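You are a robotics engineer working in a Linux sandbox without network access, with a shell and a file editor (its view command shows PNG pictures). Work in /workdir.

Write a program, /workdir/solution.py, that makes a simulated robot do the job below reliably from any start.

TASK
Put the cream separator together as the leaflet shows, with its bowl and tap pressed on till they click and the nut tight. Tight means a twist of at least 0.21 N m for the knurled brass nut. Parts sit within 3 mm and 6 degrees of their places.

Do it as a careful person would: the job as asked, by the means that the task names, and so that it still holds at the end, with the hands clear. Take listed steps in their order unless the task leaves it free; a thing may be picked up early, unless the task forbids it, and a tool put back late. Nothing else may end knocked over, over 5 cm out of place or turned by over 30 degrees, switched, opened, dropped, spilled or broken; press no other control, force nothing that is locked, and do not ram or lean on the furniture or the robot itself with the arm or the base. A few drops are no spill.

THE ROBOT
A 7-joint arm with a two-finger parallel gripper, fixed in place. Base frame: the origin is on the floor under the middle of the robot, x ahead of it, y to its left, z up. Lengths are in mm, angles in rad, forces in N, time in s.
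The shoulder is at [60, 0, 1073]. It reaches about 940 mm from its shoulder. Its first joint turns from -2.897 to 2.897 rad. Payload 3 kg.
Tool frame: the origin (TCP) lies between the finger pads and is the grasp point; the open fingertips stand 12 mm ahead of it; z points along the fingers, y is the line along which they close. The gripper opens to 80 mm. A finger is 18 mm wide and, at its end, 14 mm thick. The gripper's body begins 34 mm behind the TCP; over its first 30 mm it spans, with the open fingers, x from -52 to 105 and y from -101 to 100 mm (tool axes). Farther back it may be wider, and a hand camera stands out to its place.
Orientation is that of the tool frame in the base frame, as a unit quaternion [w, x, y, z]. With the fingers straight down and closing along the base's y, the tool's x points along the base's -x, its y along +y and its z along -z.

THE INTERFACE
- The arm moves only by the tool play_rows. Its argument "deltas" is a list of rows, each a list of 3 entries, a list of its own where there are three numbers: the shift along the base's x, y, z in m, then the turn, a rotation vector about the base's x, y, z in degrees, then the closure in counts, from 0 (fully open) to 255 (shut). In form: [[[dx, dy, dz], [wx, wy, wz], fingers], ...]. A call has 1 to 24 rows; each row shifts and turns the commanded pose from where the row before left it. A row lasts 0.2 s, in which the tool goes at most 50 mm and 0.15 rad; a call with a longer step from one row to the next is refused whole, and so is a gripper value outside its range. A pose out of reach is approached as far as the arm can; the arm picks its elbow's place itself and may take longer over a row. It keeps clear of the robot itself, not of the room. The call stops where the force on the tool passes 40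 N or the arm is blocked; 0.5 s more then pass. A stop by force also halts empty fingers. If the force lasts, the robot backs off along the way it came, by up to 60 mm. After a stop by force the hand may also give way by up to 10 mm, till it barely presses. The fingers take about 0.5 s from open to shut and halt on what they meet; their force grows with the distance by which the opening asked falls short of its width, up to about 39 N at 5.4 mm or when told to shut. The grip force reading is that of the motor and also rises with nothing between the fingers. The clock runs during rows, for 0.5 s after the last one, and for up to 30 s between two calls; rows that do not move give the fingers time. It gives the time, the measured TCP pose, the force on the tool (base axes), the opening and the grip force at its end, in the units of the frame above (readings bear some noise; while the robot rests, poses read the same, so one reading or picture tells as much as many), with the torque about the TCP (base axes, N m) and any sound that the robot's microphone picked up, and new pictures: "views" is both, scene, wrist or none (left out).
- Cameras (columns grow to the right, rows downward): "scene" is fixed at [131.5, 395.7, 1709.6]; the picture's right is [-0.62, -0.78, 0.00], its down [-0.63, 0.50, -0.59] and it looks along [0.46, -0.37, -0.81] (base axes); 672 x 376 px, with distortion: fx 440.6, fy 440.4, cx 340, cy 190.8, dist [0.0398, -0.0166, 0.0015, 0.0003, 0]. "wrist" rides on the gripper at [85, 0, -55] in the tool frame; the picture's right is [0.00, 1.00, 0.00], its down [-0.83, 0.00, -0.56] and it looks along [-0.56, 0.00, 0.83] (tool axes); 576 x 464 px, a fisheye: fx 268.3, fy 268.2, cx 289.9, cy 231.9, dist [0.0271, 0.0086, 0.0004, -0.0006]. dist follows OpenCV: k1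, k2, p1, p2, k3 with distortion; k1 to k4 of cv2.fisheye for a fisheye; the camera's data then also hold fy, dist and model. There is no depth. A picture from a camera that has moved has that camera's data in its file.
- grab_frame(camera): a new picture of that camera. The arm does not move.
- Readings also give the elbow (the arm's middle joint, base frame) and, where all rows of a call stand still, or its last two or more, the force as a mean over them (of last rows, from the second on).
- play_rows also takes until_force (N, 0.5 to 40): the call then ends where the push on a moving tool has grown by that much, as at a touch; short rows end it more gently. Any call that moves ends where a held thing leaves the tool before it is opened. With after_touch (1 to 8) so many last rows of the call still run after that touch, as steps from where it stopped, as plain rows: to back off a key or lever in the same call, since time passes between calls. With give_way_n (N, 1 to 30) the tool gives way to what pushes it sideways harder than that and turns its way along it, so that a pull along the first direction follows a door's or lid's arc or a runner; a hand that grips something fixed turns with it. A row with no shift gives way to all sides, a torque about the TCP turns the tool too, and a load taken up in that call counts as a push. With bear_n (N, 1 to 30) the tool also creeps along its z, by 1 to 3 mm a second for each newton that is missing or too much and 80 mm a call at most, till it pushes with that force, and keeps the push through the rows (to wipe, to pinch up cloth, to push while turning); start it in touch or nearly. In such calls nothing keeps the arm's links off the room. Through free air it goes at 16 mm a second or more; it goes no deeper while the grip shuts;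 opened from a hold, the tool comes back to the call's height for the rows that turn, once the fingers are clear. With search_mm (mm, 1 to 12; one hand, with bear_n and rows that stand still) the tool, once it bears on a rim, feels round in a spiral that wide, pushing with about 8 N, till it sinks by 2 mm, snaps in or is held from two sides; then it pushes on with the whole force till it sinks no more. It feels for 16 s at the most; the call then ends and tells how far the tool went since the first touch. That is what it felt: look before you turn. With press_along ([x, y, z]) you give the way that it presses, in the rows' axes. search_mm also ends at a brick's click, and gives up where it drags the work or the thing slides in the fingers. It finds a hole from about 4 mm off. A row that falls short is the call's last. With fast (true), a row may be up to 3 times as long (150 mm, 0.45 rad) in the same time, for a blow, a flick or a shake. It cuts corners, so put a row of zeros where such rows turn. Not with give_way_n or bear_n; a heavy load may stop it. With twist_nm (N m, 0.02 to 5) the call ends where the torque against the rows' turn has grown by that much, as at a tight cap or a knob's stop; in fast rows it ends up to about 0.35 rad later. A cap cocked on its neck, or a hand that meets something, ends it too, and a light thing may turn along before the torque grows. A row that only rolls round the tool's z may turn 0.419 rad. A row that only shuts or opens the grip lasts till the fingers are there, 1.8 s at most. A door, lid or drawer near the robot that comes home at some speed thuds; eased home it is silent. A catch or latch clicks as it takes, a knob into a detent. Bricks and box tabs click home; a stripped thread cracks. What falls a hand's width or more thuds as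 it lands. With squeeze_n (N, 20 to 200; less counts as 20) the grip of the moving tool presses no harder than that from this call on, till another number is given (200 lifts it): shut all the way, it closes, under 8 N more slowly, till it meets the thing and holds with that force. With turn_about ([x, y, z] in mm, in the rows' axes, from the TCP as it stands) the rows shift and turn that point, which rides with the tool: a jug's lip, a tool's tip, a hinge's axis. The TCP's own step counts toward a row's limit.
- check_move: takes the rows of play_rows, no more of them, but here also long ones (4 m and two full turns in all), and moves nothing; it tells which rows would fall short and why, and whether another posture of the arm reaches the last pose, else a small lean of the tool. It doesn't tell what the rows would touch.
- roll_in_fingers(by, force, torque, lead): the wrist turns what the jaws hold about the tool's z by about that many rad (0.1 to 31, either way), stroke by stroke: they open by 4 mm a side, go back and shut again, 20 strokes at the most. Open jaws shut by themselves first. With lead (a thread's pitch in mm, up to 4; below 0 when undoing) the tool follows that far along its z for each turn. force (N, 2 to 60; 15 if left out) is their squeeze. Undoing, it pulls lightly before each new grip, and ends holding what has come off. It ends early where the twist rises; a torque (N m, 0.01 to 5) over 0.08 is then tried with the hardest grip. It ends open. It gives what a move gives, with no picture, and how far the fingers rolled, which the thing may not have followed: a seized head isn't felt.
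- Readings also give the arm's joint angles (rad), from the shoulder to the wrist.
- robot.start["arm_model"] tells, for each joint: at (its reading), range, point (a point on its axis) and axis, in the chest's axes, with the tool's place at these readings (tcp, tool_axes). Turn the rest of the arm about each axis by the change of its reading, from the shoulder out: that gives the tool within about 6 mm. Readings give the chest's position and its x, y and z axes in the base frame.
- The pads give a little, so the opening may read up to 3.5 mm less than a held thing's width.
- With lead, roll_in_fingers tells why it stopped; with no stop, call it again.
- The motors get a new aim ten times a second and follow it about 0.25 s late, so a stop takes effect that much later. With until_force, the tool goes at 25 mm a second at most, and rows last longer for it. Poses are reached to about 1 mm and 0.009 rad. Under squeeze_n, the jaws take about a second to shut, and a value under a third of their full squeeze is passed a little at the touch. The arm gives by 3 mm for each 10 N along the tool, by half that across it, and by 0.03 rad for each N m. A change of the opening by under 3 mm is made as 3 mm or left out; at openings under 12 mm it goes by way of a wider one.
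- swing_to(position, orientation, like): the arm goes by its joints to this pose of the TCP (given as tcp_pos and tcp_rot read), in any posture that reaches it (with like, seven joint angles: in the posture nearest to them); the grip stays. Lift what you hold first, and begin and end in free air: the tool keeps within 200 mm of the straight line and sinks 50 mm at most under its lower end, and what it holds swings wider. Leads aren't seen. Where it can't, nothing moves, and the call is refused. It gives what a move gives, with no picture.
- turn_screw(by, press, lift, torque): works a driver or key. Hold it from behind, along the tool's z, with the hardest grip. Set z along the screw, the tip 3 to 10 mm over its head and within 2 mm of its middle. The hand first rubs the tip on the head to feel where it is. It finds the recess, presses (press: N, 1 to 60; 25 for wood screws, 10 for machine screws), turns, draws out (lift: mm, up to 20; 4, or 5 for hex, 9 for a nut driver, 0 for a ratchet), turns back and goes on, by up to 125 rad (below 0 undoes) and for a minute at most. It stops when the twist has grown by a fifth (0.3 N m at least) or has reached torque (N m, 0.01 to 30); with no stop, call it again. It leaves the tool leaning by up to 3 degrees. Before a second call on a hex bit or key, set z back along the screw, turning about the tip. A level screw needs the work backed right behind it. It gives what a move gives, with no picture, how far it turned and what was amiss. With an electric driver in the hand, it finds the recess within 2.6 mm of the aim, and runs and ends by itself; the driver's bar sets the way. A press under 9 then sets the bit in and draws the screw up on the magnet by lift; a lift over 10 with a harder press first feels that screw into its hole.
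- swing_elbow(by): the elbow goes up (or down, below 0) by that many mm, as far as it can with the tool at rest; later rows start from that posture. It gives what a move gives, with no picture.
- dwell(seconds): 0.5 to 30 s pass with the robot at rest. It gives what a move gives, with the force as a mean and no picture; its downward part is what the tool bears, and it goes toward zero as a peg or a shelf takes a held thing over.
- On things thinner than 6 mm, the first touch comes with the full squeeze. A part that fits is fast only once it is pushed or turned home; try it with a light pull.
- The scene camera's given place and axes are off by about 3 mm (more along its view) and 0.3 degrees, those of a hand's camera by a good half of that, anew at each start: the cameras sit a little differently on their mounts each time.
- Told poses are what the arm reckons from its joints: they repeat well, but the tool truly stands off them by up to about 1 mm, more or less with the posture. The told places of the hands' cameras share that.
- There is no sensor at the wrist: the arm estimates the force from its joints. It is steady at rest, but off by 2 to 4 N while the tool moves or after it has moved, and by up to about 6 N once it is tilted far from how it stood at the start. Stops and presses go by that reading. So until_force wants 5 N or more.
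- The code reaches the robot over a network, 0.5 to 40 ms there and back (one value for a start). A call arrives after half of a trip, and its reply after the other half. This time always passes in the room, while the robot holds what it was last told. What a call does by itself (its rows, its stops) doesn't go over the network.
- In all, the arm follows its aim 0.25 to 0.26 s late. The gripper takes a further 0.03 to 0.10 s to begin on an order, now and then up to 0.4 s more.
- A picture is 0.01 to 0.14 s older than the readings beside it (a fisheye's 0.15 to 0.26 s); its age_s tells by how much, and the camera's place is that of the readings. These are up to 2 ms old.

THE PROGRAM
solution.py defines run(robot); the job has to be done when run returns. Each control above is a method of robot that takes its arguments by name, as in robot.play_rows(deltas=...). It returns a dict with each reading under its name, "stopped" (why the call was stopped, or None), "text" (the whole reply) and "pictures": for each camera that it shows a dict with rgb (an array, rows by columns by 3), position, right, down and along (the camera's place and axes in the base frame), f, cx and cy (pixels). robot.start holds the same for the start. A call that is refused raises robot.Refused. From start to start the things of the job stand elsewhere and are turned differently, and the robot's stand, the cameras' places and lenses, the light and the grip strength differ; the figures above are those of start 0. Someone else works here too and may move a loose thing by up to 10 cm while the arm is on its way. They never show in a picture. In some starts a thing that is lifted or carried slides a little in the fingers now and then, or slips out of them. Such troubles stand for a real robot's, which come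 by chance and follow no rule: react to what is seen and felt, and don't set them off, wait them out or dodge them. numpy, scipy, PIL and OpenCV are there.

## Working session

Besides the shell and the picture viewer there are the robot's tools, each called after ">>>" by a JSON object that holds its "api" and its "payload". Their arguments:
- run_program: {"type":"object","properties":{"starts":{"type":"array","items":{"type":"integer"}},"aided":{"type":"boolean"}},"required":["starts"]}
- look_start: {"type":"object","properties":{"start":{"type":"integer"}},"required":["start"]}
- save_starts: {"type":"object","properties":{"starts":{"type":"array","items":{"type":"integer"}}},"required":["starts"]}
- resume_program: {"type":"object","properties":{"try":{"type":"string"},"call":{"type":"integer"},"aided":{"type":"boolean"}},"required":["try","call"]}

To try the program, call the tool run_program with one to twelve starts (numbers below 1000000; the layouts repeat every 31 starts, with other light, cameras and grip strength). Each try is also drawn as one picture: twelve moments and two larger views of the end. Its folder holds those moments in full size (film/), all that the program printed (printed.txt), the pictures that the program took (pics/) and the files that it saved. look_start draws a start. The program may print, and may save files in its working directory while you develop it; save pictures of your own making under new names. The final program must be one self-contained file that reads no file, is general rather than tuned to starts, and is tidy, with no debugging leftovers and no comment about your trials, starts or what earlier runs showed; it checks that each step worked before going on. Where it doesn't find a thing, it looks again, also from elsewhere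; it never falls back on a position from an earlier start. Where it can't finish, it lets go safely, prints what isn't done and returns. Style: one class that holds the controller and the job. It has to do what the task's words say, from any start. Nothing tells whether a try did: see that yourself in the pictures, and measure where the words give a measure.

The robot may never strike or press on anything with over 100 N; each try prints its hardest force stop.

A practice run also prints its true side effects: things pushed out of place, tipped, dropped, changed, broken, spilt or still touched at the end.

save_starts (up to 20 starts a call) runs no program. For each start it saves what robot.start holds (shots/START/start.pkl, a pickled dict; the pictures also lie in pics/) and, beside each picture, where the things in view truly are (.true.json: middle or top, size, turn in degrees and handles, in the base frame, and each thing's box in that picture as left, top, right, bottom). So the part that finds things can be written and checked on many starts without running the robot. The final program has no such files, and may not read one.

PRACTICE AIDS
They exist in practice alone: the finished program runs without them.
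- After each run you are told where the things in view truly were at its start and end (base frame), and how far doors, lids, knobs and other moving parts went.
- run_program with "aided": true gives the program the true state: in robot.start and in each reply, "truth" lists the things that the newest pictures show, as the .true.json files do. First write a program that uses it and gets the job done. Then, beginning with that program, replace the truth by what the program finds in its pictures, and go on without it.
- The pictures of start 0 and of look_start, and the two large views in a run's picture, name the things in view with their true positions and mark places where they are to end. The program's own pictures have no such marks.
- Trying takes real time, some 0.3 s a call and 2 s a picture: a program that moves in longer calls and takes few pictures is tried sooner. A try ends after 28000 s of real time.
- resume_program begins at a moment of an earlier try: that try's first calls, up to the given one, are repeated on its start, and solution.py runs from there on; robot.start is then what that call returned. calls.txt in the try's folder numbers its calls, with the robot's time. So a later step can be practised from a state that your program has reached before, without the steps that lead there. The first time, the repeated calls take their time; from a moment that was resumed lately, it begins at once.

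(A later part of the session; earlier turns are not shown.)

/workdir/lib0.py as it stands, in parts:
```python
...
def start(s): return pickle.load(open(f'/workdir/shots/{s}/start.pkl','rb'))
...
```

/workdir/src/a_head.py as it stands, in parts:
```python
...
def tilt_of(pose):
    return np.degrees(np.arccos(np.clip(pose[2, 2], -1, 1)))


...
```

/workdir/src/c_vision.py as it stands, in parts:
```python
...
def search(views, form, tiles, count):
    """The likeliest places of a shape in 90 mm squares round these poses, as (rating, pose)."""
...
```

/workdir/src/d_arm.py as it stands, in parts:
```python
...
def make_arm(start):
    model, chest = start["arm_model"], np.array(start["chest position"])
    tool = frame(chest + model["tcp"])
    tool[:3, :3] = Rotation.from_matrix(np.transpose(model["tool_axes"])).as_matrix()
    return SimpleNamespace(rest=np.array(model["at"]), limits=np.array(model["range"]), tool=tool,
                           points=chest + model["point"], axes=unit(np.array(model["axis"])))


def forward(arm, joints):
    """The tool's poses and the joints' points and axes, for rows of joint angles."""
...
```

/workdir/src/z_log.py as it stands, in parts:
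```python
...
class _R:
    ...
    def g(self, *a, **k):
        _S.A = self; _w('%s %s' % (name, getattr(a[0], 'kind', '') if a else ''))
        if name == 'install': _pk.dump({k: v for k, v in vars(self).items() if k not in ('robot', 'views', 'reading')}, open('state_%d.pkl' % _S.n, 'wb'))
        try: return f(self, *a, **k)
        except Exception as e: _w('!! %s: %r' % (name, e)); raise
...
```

```bash
cd /workdir && for s in 4 7 10; do echo == $s; grep -v "^   [0-9]" runs/014_start$s/log.txt | grep -B3 '^!! \(pick\|seat\|set_aside\)' | cut -c1-200; done;  for s in 6; do echo == $s; grep -n -B6 -A3 '^!! \(pick\|seat\|set_aside\)' runs/014_start$s/log.txt | sed 's/ q\[[^]]*\]//' | cut -c1-260; done
```

```text
== 4
 grasp float cost 18 tilt 12 q [0.14, 1.01, 0.0, 1.29, 0.2, 0.99, 0.8]
 fit ['float']  n235 0.76 at [763.9 123.8 740. ] d [-0.2  0.7  0. ] rot [0. 0. 0.] tilt 0.0
 fit ['float'] held n239 0.00 at [763.5 123.2 785.8] d [-0.1 -0.7  0. ] rot [-0.1  0.  -0. ] tilt 0.1
!! pick: LookupError("the float isn't in the fingers")
--
pick float
 grasp float cost 16 tilt 12 q [0.13, 0.98, 0.0, 1.33, 0.2, 0.97, 0.79]
 fit ['float']  n252 0.01 at [762.4 119.2 740. ] d [3.7 3.7 0. ] rot [0. 0. 0.] tilt 0.0
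!! pick: LookupError("the float isn't where it was")
--
 grasp float cost 69 tilt 36 q [-0.31, 1.14, 0.5, 1.38, -1.54, 0.31, -1.95]
 fit ['float']  n266 0.61 at [834.8 104.3 740. ] d [0.6 0.9 0. ] rot [0. 0. 0.] tilt 0.0
 fit ['float'] held n270 0.19 at [836.3 103.8 788.1] d [-1.8  0.4  2.3] rot [0.3 0.9 0. ] tilt 1.3
!! pick: LookupError("the float isn't in the fingers")
--
 grasp float cost 64 tilt 36 q [-0.31, 1.14, 0.5, 1.38, -1.54, 0.31, -1.95]
 fit ['float']  n284 0.54 at [833.7 104.  740. ] d [0.  0.6 0. ] rot [0. 0. 0.] tilt 0.0
 fit ['float'] held n288 0.16 at [830.3 104.6 781.7] d [ 3.2 -0.1 -3.6] rot [ 0.1 -5.1  0. ] tilt 5.1
!! pick: LookupError("the float isn't in the fingers")
== 7
pick float
 grasp float cost 0 tilt 0 q [0.3, 0.75, 0.0, 1.82, -0.0, 0.57, -0.48]
 fit ['float']  n266 0.08 at [671.8 191.6 740. ] d [0.6 0.2 0. ] rot [0. 0. 0.] tilt 0.0
!! pick: LookupError("the float isn't where it was")
--
pick float
 grasp float cost 2 tilt 0 q [0.3, 0.75, 0.0, 1.82, -0.0, 0.57, -0.48]
 fit ['float']  n279 0.09 at [671.6 191.4 740. ] d [-0.8  1.   0. ] rot [0. 0. 0.] tilt 0.0
!! pick: LookupError("the float isn't where it was")
--
pick float
 grasp float cost 6 tilt 0 q [0.3, 0.75, 0.0, 1.82, -0.0, 0.57, -0.48]
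 fit ['float']  n294 0.09 at [672.1 191.6 740. ] d [0.2 0.4 0. ] rot [0. 0. 0.] tilt 0.0
!! pick: LookupError("the float isn't where it was")
== 10
pick base
 grasp base cost 0 tilt 0 q [0.79, 0.82, 0.0, 1.56, 0.0, 0.76, -3.14]
 fit ['base']  n18 0.00 at [547.2 497.6 740. ] d [-5.2  0.5  0. ] rot [0. 0. 0.] tilt 0.0
!! pick: LookupError("the base isn't where it was")
--
 grasp white disc cost 17 tilt 0 q [1.02, 0.36, 0.0, 2.57, 0.0, 0.21, -0.29]
 fit ['white disc']  n54 0.48 at [288.7 374.5 769. ] d [-0.6 -0.1  0. ] rot [0. 0. 0.] tilt 0.0
 fit ['white disc'] held n58 0.11 at [288.5 373.9 830.4] d [ 0.1 -0.6 -0.2] rot [ 0.3  2.4 -0. ] tilt 2.4
!! pick: LookupError("the white disc isn't in the fingers")
--
pick white disc
 grasp white disc cost 17 tilt 0 q [1.02, 0.36, 0.0, 2.56, 0.0, 0.22, -0.02]
 fit ['white disc']  n70 0.22 at [288.1 375.6 769. ] d [-0.5 -0.1  0. ] rot [0. 0. 0.] tilt 0.0
!! pick: LookupError("the white disc isn't where it was")
--
pick white disc
 grasp white disc cost 17 tilt 0 q [1.18, 0.45, 0.0, 2.39, 0.0, 0.31, 0.13]
 fit ['white disc']  n82 0.20 at [247.1 458.  769. ] d [-1.4  0.7  0. ] rot [0. 0. 0.] tilt 0.0
!! pick: LookupError("the white disc isn't where it was")
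--
 grasp white disc cost 17 tilt 0 q [1.07, 0.57, 0.0, 2.13, 0.0, 0.44, 0.02]
 fit ['white disc']  n94 0.34 at [330.8 497.8 769. ] d [-0.2 -0.2  0. ] rot [0. 0. 0.] tilt 0.0
 fit ['white disc'] held n98 0.07 at [331.3 497.6 830.4] d [ 0.  -0.6 -0.3] rot [-0.2  0.1 -0. ] tilt 0.2
!! pick: LookupError("the white disc isn't in the fingers")
== 6
276- fit ['blue spout']  n184 0.87 at [419.8   2.3 740. ] d [-0.  -0.5  0. ] rot [ 0.   0.  -0.3] tilt 0.0
277-   185 449.9 play_8 [477.0, -13.2, 774.9] F[0.8, 1.1, 1.5] Tz0.16 w12.2 g0 
278-   186 450.8 play_1 [477.0, -13.2, 775.0] F[0.8, 1.0, 2.1] Tz0.16 w1.0 g43 
279-   187 452.0 play_2 [476.9, -13.6, 813.3] F[2.0, -0.4, 1.9] Tz-0.08 w0.0 g33 stopped in row 2: the held thing left the tool; the commanded pose is now the measured one
280-   188 452.7 play_1 [477.0, -13.5, 813.2] F[1.8, -0.3, 1.9] Tz-0.08 w0.0 g33 
281- fit ['blue spout'] held n188 0.02 at [416.9  -2.8 776.7] d [-5.5  1.5 -1.5] rot [0.6 4.3 2.4] tilt 4.4
282:!! pick: LookupError("the blue spout isn't in the fingers")
283-release blue spout
284-   189 453.8 play_1 [477.0, -13.5, 813.2] F[1.9, -0.3, 1.9] Tz-0.08 w12.2 g0 
285-   190 454.7 play_2 [476.8, -13.5, 851.7] F[-0.3, 1.8, 2.0] Tz-0.08 w12.2 g0 
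--
302- fit ['blue spout']  n201 0.87 at [432.9   0.2 740. ] d [-0.1 -0.7  0. ] rot [0.  0.  0.1] tilt 0.0
303-   202 474.6 play_8 [484.4, -29.4, 775.0] F[1.3, 1.3, 2.0] Tz-0.01 w12.2 g0 
304-   203 475.5 play_1 [484.4, -29.3, 774.8] F[0.8, 0.9, 1.9] Tz-0.03 w0.0 g43 
305-   204 476.4 play_2 [484.1, -29.7, 813.4] F[0.1, 2.0, 1.2] Tz-0.21 w0.0 g33 
306-   205 477.2 play_1 [484.4, -29.8, 813.5] F[0.1, 2.1, 1.0] Tz-0.21 w0.0 g33 
307- fit ['blue spout'] held n205 0.03 at [430.   -0.9 783.6] d [-2.   2.2  4.9] rot [ 1.9 -3.3  2.7] tilt 3.8
308:!! pick: LookupError("the blue spout isn't in the fingers")
309-release blue spout
310-   206 478.2 play_1 [484.3, -29.8, 813.4] F[0.1, 2.0, 1.2] Tz-0.21 w12.2 g0 
311-   207 479.1 play_2 [484.4, -29.6, 851.9] F[-0.3, -0.6, 1.2] Tz-0.24 w12.2 g0 
--
411-   273 575.4 play_3 [604.0, 290.9, 809.1] F[0.4, -0.3, -0.1] Tz-0.25 w10.2 g43 
412-   274 576.1 play_1 [604.1, 291.0, 808.9] F[0.3, -0.2, 0.1] Tz-0.25 w10.2 g43 
413- fit ['float'] held n274 0.43 at [604.4 291.  786.2] d [ 0.5 -0.6  0.1] rot [-0.1 -0.4 -0. ] tilt 0.4
414-seat float
415-   275 577.8 play_5 [603.1, 291.3, 990.8] F[-0.4, 0.3, 1.9] Tz-0.12 w10.6 g43 
416-   276 579.7 swing [562.7, 201.5, 988.1] F[2.8, 5.4, 3.5] Tz-0.03 w10.6 g43 stops so far: 1, the hardest at 58 N; stopped: the force on the tool passed its limit at 58 N (the readings are from after the stop); the commanded pose is now the measured one
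417:!! seat: LookupError('the arm was stopped on its way')
418-release float
419-   277 581.4 play_1 [563.0, 202.5, 987.3] F[-0.1, 1.6, 1.1] Tz0.08 w31.7 g0 heard: thud; stops so far: 1, the hardest at 58 N
420-   278 582.5 play_3 [561.5, 201.1, 1030.5] F[1.1, 0.0, 2.2] Tz-0.07 w31.7 g0 stops so far: 1, the hardest at 58 N
--
434- fit ['float']  n288 0.54 at [622.1 294.5 740. ] d [0.3 0.3 0. ] rot [0. 0. 0.] tilt 0.0
435-   289 599.9 play_10 [621.4, 293.9, 763.1] F[0.7, 0.6, 2.3] Tz-0.11 w31.7 g0 stops so far: 1, the hardest at 58 N
436-   290 600.8 play_1 [621.4, 293.9, 763.1] F[1.0, 0.6, 2.3] Tz-0.12 w10.6 g42 stops so far: 1, the hardest at 58 N
437-   291 601.9 play_3 [621.2, 294.1, 808.1] F[2.2, 2.6, 0.3] Tz-0.09 w10.6 g42 stops so far: 1, the hardest at 58 N
438-   292 602.6 play_1 [621.6, 294.0, 808.2] F[2.2, 2.8, 0.5] Tz-0.08 w10.6 g43 stops so far: 1, the hardest at 58 N
439- fit ['float'] held n292 0.21 at [621.9 294.1 785.2] d [-0.4 -0.5  0.1] rot [-0.1  0.7 -0. ] tilt 0.7
440:!! pick: LookupError("the float isn't in the fingers")
441-release float
442-   293 603.6 play_1 [621.6, 294.0, 808.2] F[2.3, 2.7, 0.6] Tz-0.09 w31.7 g0 stops so far: 1, the hardest at 58 N
443-   294 604.8 play_3 [621.5, 293.7, 855.0] F[-0.9, 0.2, 0.5] Tz-0.25 w31.7 g0 stops so far: 1, the hardest at 58 N
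```

```bash
cd /workdir && sed -n 405,420p runs/014_start6/log.txt | cut -c1-200; sed -n 445,475p runs/014_start6/log.txt | cut -c1-170; grep -n "swing" runs/014_start6/calls.txt | tail -22 | cut -c1-250 | head -8; ls runs/014_start6/film; grep -c REFUSED runs/014*/log.txt
```

```text
   268 568.5 swing [604.3, 292.4, 1022.0] F[1.1, -0.2, 1.1] Tz-0.14 w32.0 g0 q[1.34, 0.4, -0.94, 1.85, 0.37, 1.08, -0.01] 
   269 570.0 play_5 [604.3, 291.8, 809.1] F[1.1, 0.0, 1.0] Tz-0.10 w32.0 g0 q[1.14, 0.75, -0.67, 1.91, 0.7, 0.73, -0.21] 
   270 570.7 play_1 [604.1, 291.9, 809.0] F[1.1, -0.1, 0.9] Tz-0.03 w32.0 g0 q[1.14, 0.75, -0.67, 1.91, 0.7, 0.73, -0.21] 
 fit ['float']  n270 0.81 at [603.9 291.6 740. ] d [-0.3 -0.6  0. ] rot [0. 0. 0.] tilt 0.0
   271 573.3 play_10 [604.0, 291.3, 763.6] F[0.1, 1.3, 1.8] Tz-0.05 w32.0 g0 q[1.08, 0.83, -0.6, 1.88, 0.74, 0.67, -0.24] 
   272 574.2 play_1 [604.2, 291.2, 762.8] F[-0.7, 1.1, 2.6] Tz0.03 w10.2 g43 q[1.08, 0.84, -0.6, 1.88, 0.74, 0.67, -0.24] 
   273 575.4 play_3 [604.0, 290.9, 809.1] F[0.4, -0.3, -0.1] Tz-0.25 w10.2 g43 q[1.12, 0.74, -0.65, 1.91, 0.67, 0.72, -0.2] 
   274 576.1 play_1 [604.1, 291.0, 808.9] F[0.3, -0.2, 0.1] Tz-0.25 w10.2 g43 q[1.12, 0.74, -0.65, 1.91, 0.67, 0.72, -0.2] 
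 fit ['float'] held n274 0.43 at [604.4 291.  786.2] d [ 0.5 -0.6  0.1] rot [-0.1 -0.4 -0. ] tilt 0.4
seat float
   275 577.8 play_5 [603.1, 291.3, 990.8] F[-0.4, 0.3, 1.9] Tz-0.12 w10.6 g43 q[1.31, 0.44, -0.9, 1.89, 0.4, 1.01, -0.03] 
   276 579.7 swing [562.7, 201.5, 988.1] F[2.8, 5.4, 3.5] Tz-0.03 w10.6 g43 q[0.64, 0.06, -0.26, 2.23, 0.05, 0.8, -0.26] stops so far: 1, the hardest at 58 N; stopped: the force on the tool passed its
!! seat: LookupError('the arm was stopped on its way')
release float
   277 581.4 play_1 [563.0, 202.5, 987.3] F[-0.1, 1.6, 1.1] Tz0.08 w31.7 g0 q[0.65, 0.07, -0.27, 2.23, 0.05, 0.8, -0.27] heard: thud; stops so far: 1, the hardest at 58 N
   278 582.5 play_3 [561.5, 201.1, 1030.5] F[1.1, 0.0, 2.2] Tz-0.07 w31.7 g0 q[0.64, 0.0, -0.26, 2.19, 0.02, 0.91, -0.24] stops so far: 1, the hardest at 58 N
   295 606.5 play_6 [621.3, 294.3, 1079.6] F[1.9, -0.1, 0.7] Tz-0.17 w31.7 g0 q[1.3, 0.4, -0.95, 1.7, 0.34, 1.22, 0.27] stops so far: 1, the hardest at 58 N
   296 608.8 swing [305.4, 289.3, 1080.3] F[1.5, 1.8, 0.2] Tz-0.01 w31.7 g0 q[0.84, -0.53, 0.02, 2.57, 0.01, 1.1, -0.01] stops so far: 1, the hardest at 58 N
   297 609.5 play_1 [305.6, 289.6, 1080.4] F[1.5, 2.0, 0.1] Tz-0.02 w31.7 g0 q[0.84, -0.53, 0.02, 2.57, 0.01, 1.1, -0.01] stops so far: 1, the hardest at 58 N
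   298 612.1 swing [443.6, -84.4, 1079.8] F[1.1, 1.6, 0.7] Tz-0.02 w31.7 g0 q[-0.21, -0.48, -0.01, 2.53, -0.0, 1.09, 0.0] stops so far: 1, the hardest at 58 N
   299 612.8 play_1 [443.6, -84.0, 1079.7] F[1.3, 1.7, 0.7] Tz-0.02 w31.7 g0 q[-0.21, -0.48, -0.01, 2.53, -0.0, 1.09, 0.0] stops so far: 1, the hardest at 58 N
   300 614.4 swing [421.4, 115.9, 1079.7] F[-0.9, -0.1, 0.6] Tz0.03 w31.7 g0 q[0.3, -0.53, 0.01, 2.57, 0.0, 1.1, 0.0] stops so far: 1, the hardest at 58 N
   301 615.1 play_1 [421.7, 115.6, 1079.7] F[-0.8, 0.0, 0.5] Tz0.07 w31.7 g0 q[0.3, -0.53, 0.01, 2.57, 0.0, 1.1, 0.0] stops so far: 1, the hardest at 58 N
pick float
   302 616.4 play_1 [421.7, 115.6, 1079.7] F[-0.8, 0.0, 0.4] Tz0.07 w31.7 g0 q[0.3, -0.53, 0.01, 2.57, 0.0, 1.1, 0.0] stops so far: 1, the hardest at 58 N
 grasp float cost 9 tilt 0 q [1.37, 1.15, -1.0, 1.78, 1.2, 0.97, -0.42]
   303 619.3 swing [616.4, 295.8, 1080.9] F[1.0, 0.5, 1.0] Tz-0.05 w31.7 g0 q[1.38, 0.43, -1.05, 1.71, 0.39, 1.23, -0.02] stops so far: 1, the hardest at 58 N
   304 621.2 play_7 [617.0, 294.9, 808.9] F[0.4, 0.8, 0.6] Tz-0.08 w31.7 g0 q[1.15, 0.8, -0.71, 1.85, 0.74, 0.77, -0.22] stops so far: 1, the hardest at 58 N
   305 621.9 play_1 [616.5, 295.2, 808.8] F[0.4, 0.9, 0.7] Tz-0.01 w31.7 g0 q[1.15, 0.8, -0.71, 1.85, 0.74, 0.77, -0.22] stops so far: 1, the hardest at 58 N
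 fit ['float']  n305 0.81 at [616.5 295.1 740. ] d [-0.  -0.4  0. ] rot [0. 0. 0.] tilt 0.0
   306 624.5 play_10 [616.2, 295.2, 762.9] F[-0.4, 2.0, 1.9] Tz-0.04 w31.7 g0 q[1.11, 0.89, -0.65, 1.82, 0.81, 0.72, -0.26] stops so far: 1, the hardest at 58 N
   307 625.5 play_1 [616.2, 295.2, 762.9] F[-0.4, 1.5, 1.5] Tz-0.03 w10.6 g43 q[1.11, 0.89, -0.65, 1.82, 0.8, 0.72, -0.27] stops so far: 1, the hardest at 58 N
   308 626.6 play_3 [616.2, 295.2, 808.7] F[0.1, 2.1, 1.1] Tz-0.02 w10.6 g43 q[1.15, 0.8, -0.71, 1.86, 0.74, 0.77, -0.23] stops so far: 1, the hardest at 58 N
   309 627.3 play_1 [616.2, 295.2, 808.5] F[0.2, 1.9, 1.4] Tz-0.02 w10.6 g43 q[1.15, 0.8, -0.71, 1.86, 0.74, 0.77, -0.23] stops so far: 1, the hardest at 58 N
 fit ['float'] held n309 0.40 at [616.1 295.1 785.7] d [-0.3  0.1  0.1] rot [ 0.   0.1 -0. ] tilt 0.1
seat float
   310 629.3 play_5 [616.4, 294.9, 1020.4] F[1.4, -0.1, 0.7] Tz-0.08 w10.6 g44 q[1.34, 0.47, -0.98, 1.8, 0.44, 1.1, -0.06] stops so far: 1, the hardest at 58 N
   311 631.7 swing [529.8, 150.2, 1020.6] F[-0.8, 0.6, 1.3] Tz-0.09 w10.6 g43 q[0.36, -0.1, -0.06, 2.33, -0.0, 0.91, -0.48] stops so far: 1, the hardest at 58 N
   312 632.5 play_1 [529.8, 150.0, 990.9] F[0.3, 0.9, 2.2] Tz-0.03 w10.6 g43 q[0.36, -0.06, -0.06, 2.36, 0.0, 0.83, -0.48] stops so far: 1, the hardest at 58 N
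   313 633.9 play_3 [529.8, 150.1, 966.7] F[1.1, 1.4, 1.8] Tz0.00 w10.6 g43 q[0.36, -0.02, -0.05, 2.38, 0.0, 0.77, -0.48] stops so far: 1, the hardest at 58 N
   314 634.6 play_1 [529.7, 150.1, 966.7] F[1.0, 1.4, 1.7] Tz-0.01 w10.6 g42 q[0.36, -0.02, -0.05, 2.39, 0.0, 0.77, -0.48] stops so far: 1, the hardest at 58 N
 fit ['float'] held n314 0.37 at [529.8 149.8 944.1] d [-0.1 -0.2  0.2] rot [-0.1 -0.3 -0. ] tilt 0.5
   315 635.5 play_1 [530.4, 150.8, 966.8] F[1.2, 2.1, 1.1] Tz0.10 w10.6 g44 q[0.36, -0.01, -0.05, 2.37, 0.01, 0.79, -0.48] stops so far: 1, the hardest at 58 N
   316 637.4 play_6 [531.6, 150.7, 947.2] F[-1.1, 0.7, 3.3] Tz0.05 w10.6 g43 q[0.36, 0.03, -0.05, 2.39, 0.01, 0.74, -0.49] stops so far: 1, the hardest at 58 N; stopped i
release float
   317 638.3 play_1 [531.3, 150.8, 947.2] F[-2.2, 1.5, 2.4] Tz0.03 w32.3 g0 q[0.36, 0.03, -0.05, 2.39, 0.01, 0.74, -0.49] stops so far: 1, the hardest at 58 N
   318 639.4 play_3 [530.9, 150.7, 992.8] F[-0.3, 1.0, 1.0] Tz-0.12 w32.6 g0 q[0.36, -0.05, -0.05, 2.35, 0.0, 0.86, -0.48] stops so far: 1, the hardest at 58 N
213:213 488.8 s swing_to
216:216 494.0 s swing_to
224:224 504.5 s swing_to
233:233 517.2 s swing_to
241:241 529.3 s swing_to
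250:250 541.6 s swing_to
258:258 556.0 s swing_to
268:268 568.5 s swing_to
00_0s.png
01_54s.png
02_82s.png
03_99s.png
04_126s.png
05_158s.png
06_198s.png
07_246s.png
08_360s.png
09_462s.png
10_571s.png
11_698s.png
runs/014_start0/log.txt:1
runs/014_start1/log.txt:0
runs/014_start10/log.txt:0
runs/014_start11/log.txt:0
runs/014_start12/log.txt:0
runs/014_start2/log.txt:0
runs/014_start3/log.txt:0
runs/014_start4/log.txt:0
runs/014_start5/log.txt:0
runs/014_start6/log.txt:0
runs/014_start7/log.txt:0
runs/014_start9/log.txt:0
```

View /workdir/runs/014_start6/film.png

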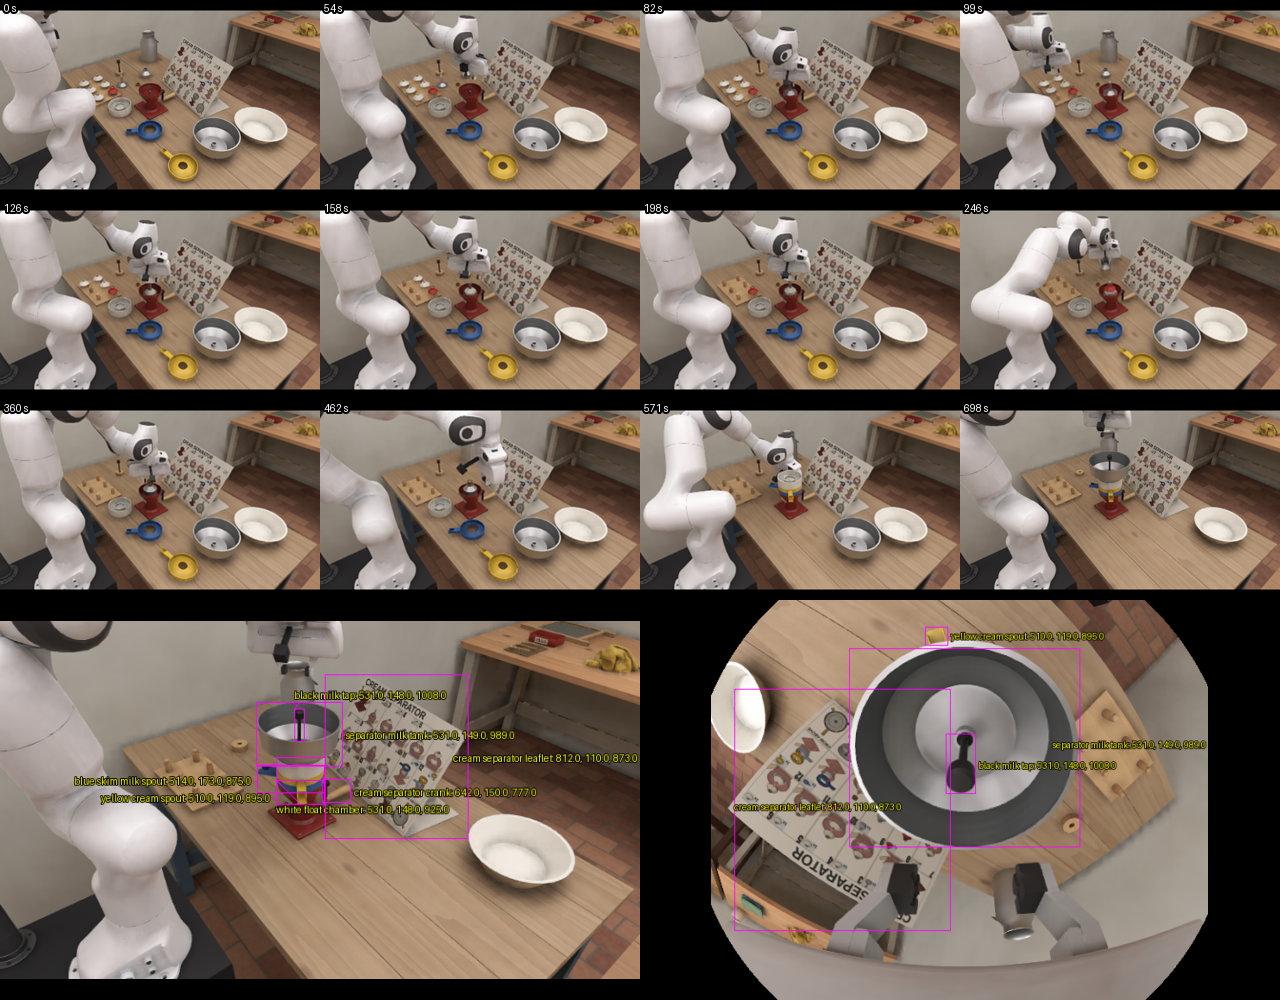

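```bash
cd /workdir && cat > tmp/t.py <<'E'
import sys;sys.path.insert(0,'.')
from vf import *
np.set_printoptions(suppress=True,linewidth=200)
st=lib0.start(6);arm=make_arm(st)
a=np.array([1.31, 0.44, -0.9, 1.89, 0.4, 1.01, -0.03]);b=np.array([0.36, -0.06, -0.06, 2.36, 0.0, 0.83, -0.48])
T=forward(arm,np.linspace(a,b,11))[0]
for t in T: print(t[:3,3].round(),(180-tilt_of(t)).round(1))
T=forward(arm,np.array([[0.64, 0.06, -0.26, 2.23, 0.05, 0.8, -0.26]]))[0][0];print(T.round(2))
E
python3 tmp/t.py; sed -n 416p runs/014_start6/log.txt; ls runs/014_start6; grep -B3 -A8 REFUSED runs/014_start0/log.txt | cut -c1-200
```

```text
[602. 294. 988.] 0.4
[597. 272. 977.] 2.0
[592. 253. 969.] 3.5
[585. 236. 965.] 4.6
[578. 221. 964.] 5.2
[571. 207. 966.] 5.4
[563. 195. 969.] 5.2
[556. 183. 974.] 4.5
[548. 171. 980.] 3.4
[541. 159. 987.] 1.9
[533. 147. 993.] 0.7
[[ -0.82  -0.57   0.04 563.31]
 [ -0.57   0.82   0.04 204.71]
 [ -0.06   0.01  -1.   991.43]
 [  0.     0.     0.     1.  ]]
   276 579.7 swing [562.7, 201.5, 988.1] F[2.8, 5.4, 3.5] Tz-0.03 w10.6 g43 q[0.64, 0.06, -0.26, 2.23, 0.05, 0.8, -0.26] stops so far: 1, the hardest at 58 N; stopped: the force on the tool passed its limit at 58 N (the readings are from after the stop); the commanded pose is now the measured one
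calls.txt
film
film.png
fits.pkl
log.txt
pics
printed.txt
solution.py
state_107.pkl
state_124.pkl
state_14.pkl
state_142.pkl
state_159.pkl
state_180.pkl
state_231.pkl
state_248.pkl
state_265.pkl
state_319.pkl
state_336.pkl
state_39.pkl
state_56.pkl
state_73.pkl
state_90.pkl
 fit ['float'] held n251 0.53 at [ 764.5 -275.1  785.2] d [ 1.  -0.1 -1.3] rot [-0.1 -0.9  0. ] tilt 0.9
seat float
   252 526.8 play_5 [762.6, -274.5, 1025.5] F[-0.9, -3.0, -3.1] Tz0.00 w10.6 g38 q[-0.47, 0.83, -0.01, 0.96, 0.42, 1.46, 1.28] 
   REFUSED swing_to it found no way there; nothing moved
   253 527.9 play_3 [759.4, -238.4, 1021.5] F[1.2, -2.0, -1.8] Tz0.10 w10.6 g39 q[-0.42, 0.81, 0.01, 0.97, 0.31, 1.51, 1.01] 
   254 529.0 play_3 [755.7, -204.4, 1017.4] F[1.1, -1.6, -1.7] Tz0.04 w10.6 g39 q[-0.36, 0.81, 0.03, 0.97, 0.2, 1.57, 0.75] 
   255 530.1 play_3 [750.5, -175.7, 1016.0] F[0.7, -0.8, -2.0] Tz0.09 w10.6 g39 q[-0.32, 0.82, 0.06, 0.94, 0.09, 1.64, 0.48] 
   256 531.2 play_3 [743.4, -148.8, 1017.0] F[0.7, -1.8, 0.6] Tz0.03 w10.6 g39 q[-0.27, 0.81, 0.08, 0.96, -0.02, 1.68, 0.21] 
   257 532.3 play_3 [736.2, -123.5, 1019.4] F[1.8, -1.3, -1.6] Tz0.14 w10.6 g39 q[-0.22, 0.81, 0.11, 0.94, -0.13, 1.75, -0.06] 
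   258 533.4 play_3 [729.6, -100.4, 1026.3] F[2.0, -0.5, -1.0] Tz0.11 w10.6 g39 q[-0.17, 0.8, 0.13, 0.94, -0.23, 1.81, -0.33] 
   259 534.1 play_1 [729.0, -101.0, 996.4] F[1.6, 0.7, 0.9] Tz0.14 w10.6 g39 q[-0.18, 0.8, 0.13, 1.02, -0.23, 1.74, -0.31] 
   260 535.6 play_4 [728.9, -100.6, 971.7] F[2.7, 0.8, -0.5] Tz0.22 w10.6 g39 q[-0.18, 0.81, 0.13, 1.07, -0.23, 1.68, -0.3] 
```

```bash
cd /workdir && RAW=1 SZ=320 C=4 Z=2.5 python3 vf.py 014_start2:166 014_start4:239,266 014_start7:266 014_start10:18,54,58,70 014_start11:22 014_start6:292,205,201
```

```text
(no output)
```

View /workdir/tmp/a.png

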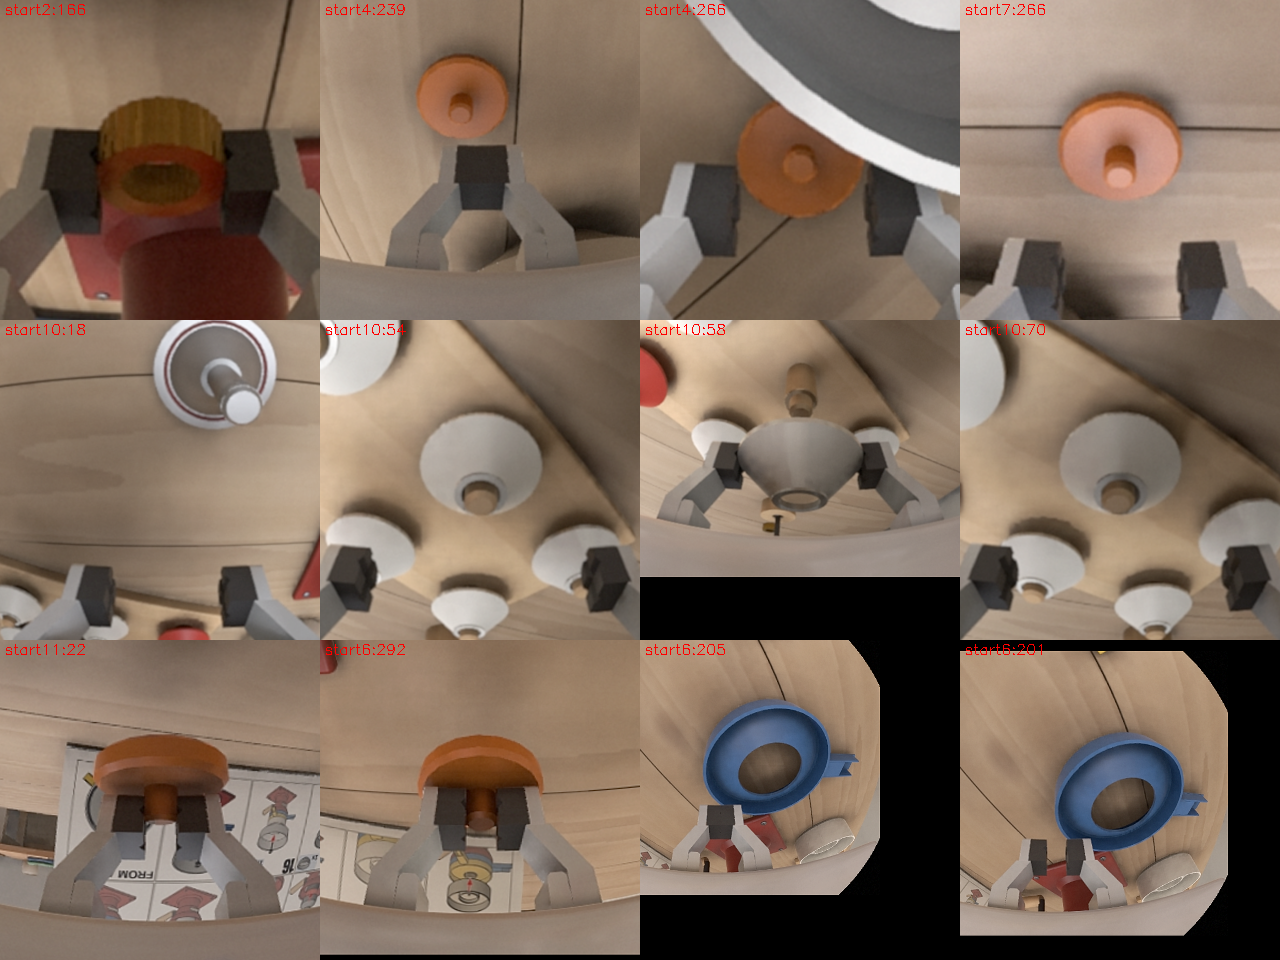

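```bash
cd /workdir && cat > t_stat.py <<'E'
import sys,re,glob,collections,numpy as np
R=collections.defaultdict(list)
for f in sorted(glob.glob('runs/%s_start*/log.txt'%sys.argv[1])):
    s=f.split('start')[1].split('/')[0];L=open(f).read().split('\n');mode=''
    for i,l in enumerate(L):
        if l[:1].isalpha(): mode=l.split()[0];first=True
        m=re.match(r" fit \['(.*)'\] (held)? ?n(\d+) ([\d.]+) at \[(.*)\] d \[(.*)\] rot \[(.*)\] tilt (.*)",l)
        if m:
            k,h,n,r,at,d,rot,t=m.groups();w=[x for x in L[:i] if x.startswith('   %s '%n)]
            w=re.search(r' w([\d.]+) g(\d+)',w[0]).groups() if w else (0,0)
            R[k,mode,h or ''].append((s,n,float(r),np.array(at.split(),float),np.array(d.split(),float),np.array(rot.split(),float),float(t),w))
for k in sys.argv[2:]:
    for key,v in R.items():
        if key[0].startswith(k.split(':')[0]) and (':' not in k or k.split(':')[1]==key[1]+key[2]):
            print(key)
            for s,n,r,at,d,rot,t,w in v: print('  s%s n%s %.2f z%.1f d%s rot%s t%.1f w%s g%s'%(s,n,r,at[2],d,rot,t,*w))
E
python3 t_stat.py 014 blue:pickheld yellow:pickheld tank:pickheld tank:seatheld tank:release float:release tap:release
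```

```text
('blue spout', 'pick', 'held')
  s0 n200 0.89 z777.2 d[ 0.1 -1.7 -0.8] rot[-1.3 -0.1 -0.8] t1.5 w2.0 g39
  s1 n199 0.86 z776.0 d[-1.1 -2.9 -2.9] rot[-2.8 -0.1  0.4] t2.9 w0.0 g40
  s11 n230 0.88 z776.2 d[ 4.4 -3.  -2.1] rot[-2.1 -0.1 -4.5] t2.3 w0.7 g38
  s12 n199 0.86 z777.7 d[-3.9 -1.7 -1.2] rot[-1.5 -0.   3.4] t1.6 w1.5 g30
  s2 n234 0.89 z777.6 d[ 1.4 -1.8  0.3] rot[-0.1 -0.1 -1.6] t0.3 w1.8 g37
  s3 n206 0.88 z778.1 d[ 0.7 -1.4  0.2] rot[ 0.  -0.2 -1. ] t0.1 w1.8 g43
  s4 n188 0.88 z776.8 d[ 0.  -2.8 -1.7] rot[-1.8 -0.3 -0.3] t1.9 w2.2 g38
  s5 n205 0.85 z776.1 d[ 0.3 -1.3 -2.4] rot[-1.8 -0.3  0.4] t1.8 w0.0 g40
  s6 n188 0.02 z776.7 d[-5.5  1.5 -1.5] rot[0.6 4.3 2.4] t4.4 w0.0 g33
  s6 n205 0.03 z783.6 d[-2.   2.2  4.9] rot[ 1.9 -3.3  2.7] t3.8 w0.0 g33
  s6 n222 0.83 z778.5 d[-1.7 -1.5  0.3] rot[ 0.1 -0.1  0.8] t0.1 w1.6 g43
  s7 n217 0.90 z776.1 d[-5.2 -3.1 -2. ] rot[-2.4 -0.1  4.7] t2.5 w0.2 g45
  s9 n203 0.89 z777.9 d[ 1.5 -1.5  0.2] rot[-0.3 -0.3 -2. ] t0.5 w1.8 g31
('yellow spout', 'pick', 'held')
  s0 n217 0.74 z781.7 d[ 3.9 -1.9 -0.3] rot[-0.7 -0.  -4.2] t0.8 w1.6 g39
  s1 n216 0.78 z782.6 d[1.8 1.5 0.1] rot[0.4 0.  2.5] t0.5 w2.0 g40
  s11 n247 0.78 z782.9 d[-0.4 -0.9  0.1] rot[-0.2  0.  -0.1] t0.4 w2.3 g38
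  s12 n216 0.78 z781.5 d[-2.6 -1.7 -0.5] rot[-0.5 -0.1  1.8] t0.5 w2.0 g30
  s2 n251 0.86 z783.2 d[ 0.8 -1.3  0.7] rot[-0.1 -0.1 -0.5] t0.2 w2.2 g37
  s3 n223 0.80 z781.0 d[-0.9 -2.9 -1.4] rot[-1.5  0.2  0.4] t1.6 w0.4 g43
  s4 n205 0.82 z781.7 d[ 2.9  1.3 -0.6] rot[0.9 0.1 3.1] t1.0 w1.8 g38
  s5 n222 0.76 z782.2 d[-4.  -0.6 -0.4] rot[-0.  -0.5  3.1] t0.6 w1.6 g40
  s6 n239 0.82 z782.4 d[ 0.1 -1.5  0.1] rot[-0.1  0.1 -1.4] t0.3 w2.2 g42
  s7 n236 0.80 z782.7 d[ 0.5 -1.2 -0.4] rot[-0.3 -0.1 -1.5] t0.3 w2.0 g45
  s9 n220 0.78 z780.9 d[-1.5 -2.5 -1.1] rot[-1.5 -0.2  0.8] t1.7 w0.5 g31
('tank', 'pick', 'held')
  s0 n276 0.67 z803.1 d[ 1.   1.8 -1.2] rot[ 0.3 -0.1  0.5] t0.9 w2.8 g39
  s1 n267 0.71 z803.6 d[-7.1  1.6 -1.3] rot[ 0.5 -0.2 -3.9] t0.6 w2.9 g40
  s11 n298 0.72 z803.2 d[-4.6  1.6 -1.3] rot[ 0.6  0.  -2.5] t1.1 w2.8 g38
  s12 n267 0.64 z803.7 d[ 6.7  1.5 -1.5] rot[0.5 0.2 3.7] t0.7 w2.9 g29
  s2 n302 0.71 z803.3 d[-11.5   1.1  -1.5] rot[ 0.5  0.1 -6.1] t0.9 w2.8 g37
  s3 n285 0.70 z802.7 d[ 0.6  0.  -1.6] rot[0.7 0.2 0.4] t1.4 w4.9 g43
  s5 n274 0.47 z803.2 d[ 9.1  0.7 -2.2] rot[0.3 0.2 5. ] t0.4 w2.8 g40
  s6 n327 0.68 z803.6 d[-9.4 -1.2 -1.9] rot[-0.6  0.2  4.8] t0.6 w3.5 g43
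  s9 n271 0.69 z803.3 d[ 0.1 -1.3 -1.1] rot[-0.4 -0.1 -0. ] t0.9 w2.9 g31
('tank', 'seat', 'held')
  s0 n280 0.65 z959.6 d[-0.1  0.6 -0.3] rot[0.1 0.1 0.1] t0.1 w2.8 g40
  s1 n271 0.69 z960.4 d[-0.2  0.  -0. ] rot[0.2 0.2 0.1] t0.3 w2.9 g40
  s11 n302 0.71 z960.2 d[-0.7  0.1 -0.2] rot[-0.2  0.  -0.4] t0.3 w2.8 g38
  s12 n271 0.64 z960.1 d[ 0.3 -0.4  0.2] rot[-0.1 -0.1  0.1] t0.1 w2.9 g30
  s2 n306 0.72 z960.1 d[-0.1  0.   0.1] rot[0.2 0.2 0.1] t0.4 w2.8 g37
  s3 n289 0.68 z959.7 d[-0.4 -0.1 -0.2] rot[-0.1 -0.1 -0.3] t0.1 w4.9 g43
  s5 n278 0.55 z960.3 d[2.2 0.4 0.4] rot[0.3 1.3 2. ] t1.5 w2.8 g40
  s6 n331 0.67 z959.6 d[-0.4 -0.5 -0. ] rot[-0.1  0.1  0.1] t0.2 w3.5 g43
  s9 n275 0.66 z959.8 d[-0.  -0.  -0.1] rot[-0.1  0.4 -0.2] t0.5 w2.9 g31
('tank', 'release', '')
  s0 n285 0.80 z941.9 d[-1.1 -0.1 -0.1] rot[-0.  0.  0.] t0.0 w29.8 g0
  s1 n276 0.86 z942.1 d[ 0.1 -0.5  0.1] rot[-0.  0. -0.] t0.0 w29.9 g0
  s11 n307 0.84 z942.1 d[-0.7 -0.7  0.1] rot[-0.  0. -0.] t0.0 w29.9 g0
  s12 n276 0.83 z941.8 d[-1.2  0.  -0.2] rot[-0.1 -0.  -0. ] t0.1 w29.9 g0
  s2 n311 0.83 z942.1 d[ 0.  -0.6  0.1] rot[-0.   0.1 -0. ] t0.1 w29.8 g0
  s3 n294 0.87 z941.9 d[-0.3 -0.6 -0.1] rot[-0.  0. -0.] t0.1 w29.9 g0
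  s5 n283 0.85 z941.8 d[ 0.2 -0.4 -0.2] rot[-0.5 -0.  -0. ] t0.5 w29.9 g0
  s6 n336 0.80 z943.8 d[ 0.1 -0.7  1.8] rot[ 1.7  1.7 -0. ] t2.4 w30.4 g0
  s9 n280 0.79 z942.0 d[ 0.2 -1.   0. ] rot[-0.1 -0.1 -0. ] t0.1 w29.9 g0
('float', 'release', '')
  s0 n268 0.86 z923.3 d[ 0.8  0.2 -0.7] rot[-0.8  1.  -0. ] t1.3 w31.6 g0
  s1 n259 0.83 z923.4 d[ 1.1 -0.9 -0.6] rot[-0.8  0.3 -0. ] t0.9 w31.9 g0
  s11 n290 0.73 z924.7 d[-3.3  1.9  0.7] rot[ 0.  -0.5  0. ] t0.5 w31.7 g0
  s12 n259 0.70 z923.7 d[ 0.4  1.2 -0.3] rot[0.1 0.4 0. ] t0.4 w31.8 g0
  s2 n294 0.85 z923.1 d[ 0.5  0.  -0.9] rot[-0.7  0.4  0. ] t0.8 w31.8 g0
  s3 n277 0.35 z923.6 d[ 0.6  0.5 -0.4] rot[-0.1 -0.1  0. ] t0.1 w32.4 g0
  s5 n266 0.85 z922.5 d[ 0.4 -0.2 -1.5] rot[-0.5 -0.   0. ] t0.5 w31.7 g0
  s6 n319 0.85 z923.9 d[ 5.4 -3.1 -0.1] rot[ 0.4  0.3 -0. ] t0.5 w32.6 g0
  s9 n263 0.85 z922.6 d[-0.2  0.2 -1.4] rot[-0.7 -0.5  0. ] t0.8 w31.7 g0
('tap', 'release', '')
  s0 n309 0.73 z951.6 d[-0.2 -0.6 -0.2] rot[-0.2  0.4 -0. ] t0.5 w43.8 g0
  s1 n303 0.82 z951.5 d[ 0.7  0.2 -0.3] rot[ 0.  -0.1 -0. ] t0.1 w44.1 g0
  s11 n329 0.68 z951.1 d[-0.6 -1.  -0.7] rot[-1.   0.9  0. ] t1.4 w43.7 g0
  s12 n298 0.67 z951.8 d[-0.  -0.5 -0. ] rot[-0.1 -0.1 -0. ] t0.1 w44.0 g0
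  s2 n334 0.78 z951.5 d[ 0.  -0.5 -0.3] rot[ 0. -0.  0.] t0.0 w43.8 g0
  s3 n333 0.78 z952.2 d[-0.3 -0.1  0.4] rot[ 0.1 -0.2  0. ] t0.2 w43.9 g0
  s5 n306 0.77 z951.7 d[ 0.3 -0.2 -0.1] rot[ 0.  -0.1 -0. ] t0.1 w43.7 g0
  s6 n359 0.73 z953.5 d[-0.1  0.1  1.7] rot[1.7 1.5 0. ] t2.2 w43.8 g0
  s9 n303 0.71 z951.6 d[ 0.2 -0.6 -0.2] rot[-0.3 -0.  -0. ] t0.3 w43.9 g0
```

```bash
cd /workdir && SZ=400 C=3 Z=2.8 python3 vf.py 014_start6:314,319,264 014_start11:290 014_start3:277 014_start0:268; grep "fit \['chamber'\] \|fit \['float'\] " runs/014_start{6,11}/log.txt | cut -c1-150;  grep -A12 "^seat float" runs/014_start11/log.txt | sed 's/ q\[[^]]*\]//'| cut -c1-150
```

```text
runs/014_start6/log.txt: fit ['chamber']  n252 0.93 at [389.7 235.9 740. ] d [0.4 0.3 0. ] rot [0. 0. 0.] tilt 0.0
runs/014_start6/log.txt: fit ['chamber'] held n256 0.82 at [389.  234.6 797.2] d [ 0.7  0.3 -0.1] rot [ 0.2 -0.4 -0. ] tilt 0.4
runs/014_start6/log.txt: fit ['chamber'] held n260 0.70 at [529.9 149.5 927.8] d [-0.1 -0.2 -0. ] rot [-0.2  0.2  0. ] tilt 0.3
runs/014_start6/log.txt: fit ['chamber']  n265 0.90 at [530.3 150.  901.8] d [ 0.3  0.2 -0.3] rot [-0.2  0.2  0. ] tilt 0.3
runs/014_start6/log.txt: fit ['float']  n270 0.81 at [603.9 291.6 740. ] d [-0.3 -0.6  0. ] rot [0. 0. 0.] tilt 0.0
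runs/014_start6/log.txt: fit ['float'] held n274 0.43 at [604.4 291.  786.2] d [ 0.5 -0.6  0.1] rot [-0.1 -0.4 -0. ] tilt 0.4
runs/014_start6/log.txt: fit ['float']  n288 0.54 at [622.1 294.5 740. ] d [0.3 0.3 0. ] rot [0. 0. 0.] tilt 0.0
runs/014_start6/log.txt: fit ['float'] held n292 0.21 at [621.9 294.1 785.2] d [-0.4 -0.5  0.1] rot [-0.1  0.7 -0. ] tilt 0.7
runs/014_start6/log.txt: fit ['float']  n305 0.81 at [616.5 295.1 740. ] d [-0.  -0.4  0. ] rot [0. 0. 0.] tilt 0.0
runs/014_start6/log.txt: fit ['float'] held n309 0.40 at [616.1 295.1 785.7] d [-0.3  0.1  0.1] rot [ 0.   0.1 -0. ] tilt 0.1
runs/014_start6/log.txt: fit ['float'] held n314 0.37 at [529.8 149.8 944.1] d [-0.1 -0.2  0.2] rot [-0.1 -0.3 -0. ] tilt 0.5
runs/014_start6/log.txt: fit ['float']  n319 0.85 at [535.7 146.9 923.9] d [ 5.4 -3.1 -0.1] rot [ 0.4  0.3 -0. ] tilt 0.5
runs/014_start11/log.txt: fit ['float']  n18 0.78 at [812.8 368.  740. ] d [1.2 0.6 0. ] rot [0. 0. 0.] tilt 0.0
runs/014_start11/log.txt: fit ['float'] held n22 0.15 at [816.2 374.5 786.5] d [6.9 0.1 1. ] rot [-0.3 -1.7  0. ] tilt 1.7
runs/014_start11/log.txt: fit ['float']  n35 0.36 at [808.5 360.3 740. ] d [ 0.3 -0.1  0. ] rot [0. 0. 0.] tilt 0.0
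runs/014_start11/log.txt: fit ['float'] held n39 0.49 at [808.  360.7 786. ] d [-0.3  0.6  0.1] rot [0.2 0.5 0. ] tilt 0.5
runs/014_start11/log.txt: fit ['chamber']  n260 0.93 at [475.1 306.8 740. ] d [ 0.  -0.1  0. ] rot [0. 0. 0.] tilt 0.0
runs/014_start11/log.txt: fit ['chamber'] held n264 0.77 at [474.5 307.3 797.6] d [ 0.6  0.2 -0.2] rot [ 0.  -0.3 -0. ] tilt 0.3
runs/014_start11/log.txt: fit ['chamber'] held n268 0.69 at [621.9 410.2 928.3] d [ 0.1 -0.1 -0.1] rot [-0.1 -0.1  0. ] tilt 0.1
runs/014_start11/log.txt: fit ['chamber']  n273 0.91 at [621.9 410.3 901.6] d [ 0.2 -0.2 -0.5] rot [0. 0. 0.] tilt 0.0
runs/014_start11/log.txt: fit ['float']  n277 0.83 at [112.6 608.5 740. ] d [-0.1 -0.2  0. ] rot [0. 0. 0.] tilt 0.0
runs/014_start11/log.txt: fit ['float'] held n281 0.32 at [113.4 608.4 786.4] d [-0.1 -0.5  0.3] rot [0.2 0.3 0. ] tilt 0.3
runs/014_start11/log.txt: fit ['float'] held n285 0.34 at [622.5 410.  943.3] d [-0.2 -0.1 -0.1] rot [ 0.1  0.8 -0. ] tilt 0.6
runs/014_start11/log.txt: fit ['float']  n290 0.73 at [618.6 412.2 924.7] d [-3.3  1.9  0.7] rot [ 0.  -0.5  0. ] tilt 0.5
seat float
   282 572.5 play_5 [113.6, 608.1, 989.5] F[-2.0, 2.9, -1.4] Tz0.14 w10.8 g38 
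   283 574.6 swing [623.6, 409.2, 988.8] F[-1.1, 1.2, 0.1] Tz0.09 w10.8 g38 
   284 576.8 play_3 [622.7, 410.2, 965.5] F[-1.7, 0.6, 1.2] Tz0.23 w10.8 g38 
   285 577.5 play_1 [622.7, 410.1, 965.5] F[-1.8, 0.5, 1.2] Tz0.24 w10.8 g38 
 fit ['float'] held n285 0.34 at [622.5 410.  943.3] d [-0.2 -0.1 -0.1] rot [ 0.1  0.8 -0. ] tilt 0.6
   286 578.3 play_1 [621.7, 411.0, 967.0] F[-1.6, -0.1, -0.1] Tz0.20 w10.8 g38 
   287 580.0 play_6 [620.9, 411.0, 946.6] F[-2.9, 0.1, 3.8] Tz0.21 w10.8 g38 
release float
   288 581.4 play_1 [621.1, 410.3, 947.4] F[-0.7, 0.4, 0.8] Tz0.11 w31.7 g0 
   289 582.5 play_3 [621.1, 410.5, 990.6] F[-2.1, 0.8, 0.3] Tz0.08 w31.7 g0 
   290 583.2 play_1 [621.1, 410.6, 990.4] F[-1.9, 0.8, 0.4] Tz0.07 w31.7 g0 
 fit ['float']  n290 0.73 at [618.6 412.2 924.7] d [-3.3  1.9  0.7] rot [ 0.  -0.5  0. ] tilt 0.5Traceback (most recent call last):
  File "/workdir/vf.py", line 12, in <module>
    v=getview(run,V,n);fs=[f for f in F if f['n']==n and f['kind']]
  File "/workdir/vf.py", line 6, in getview
    p=lib0.load(sorted(glob.glob('runs/%s/pics/*_wrist.png'%run),key=lambda f:int(f.split('/')[-1].split('_')[0]))[sorted(V).index(n)-len(V)]);v=make_view(p);v.rgb=p['rgb'];vars(v).update(V[n]);mask_hand(v,v.tool,v.width);return v
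                                                                                                                   ~~~~~~~~~~~~~~~^^^
ValueError: 264 is not in list
```

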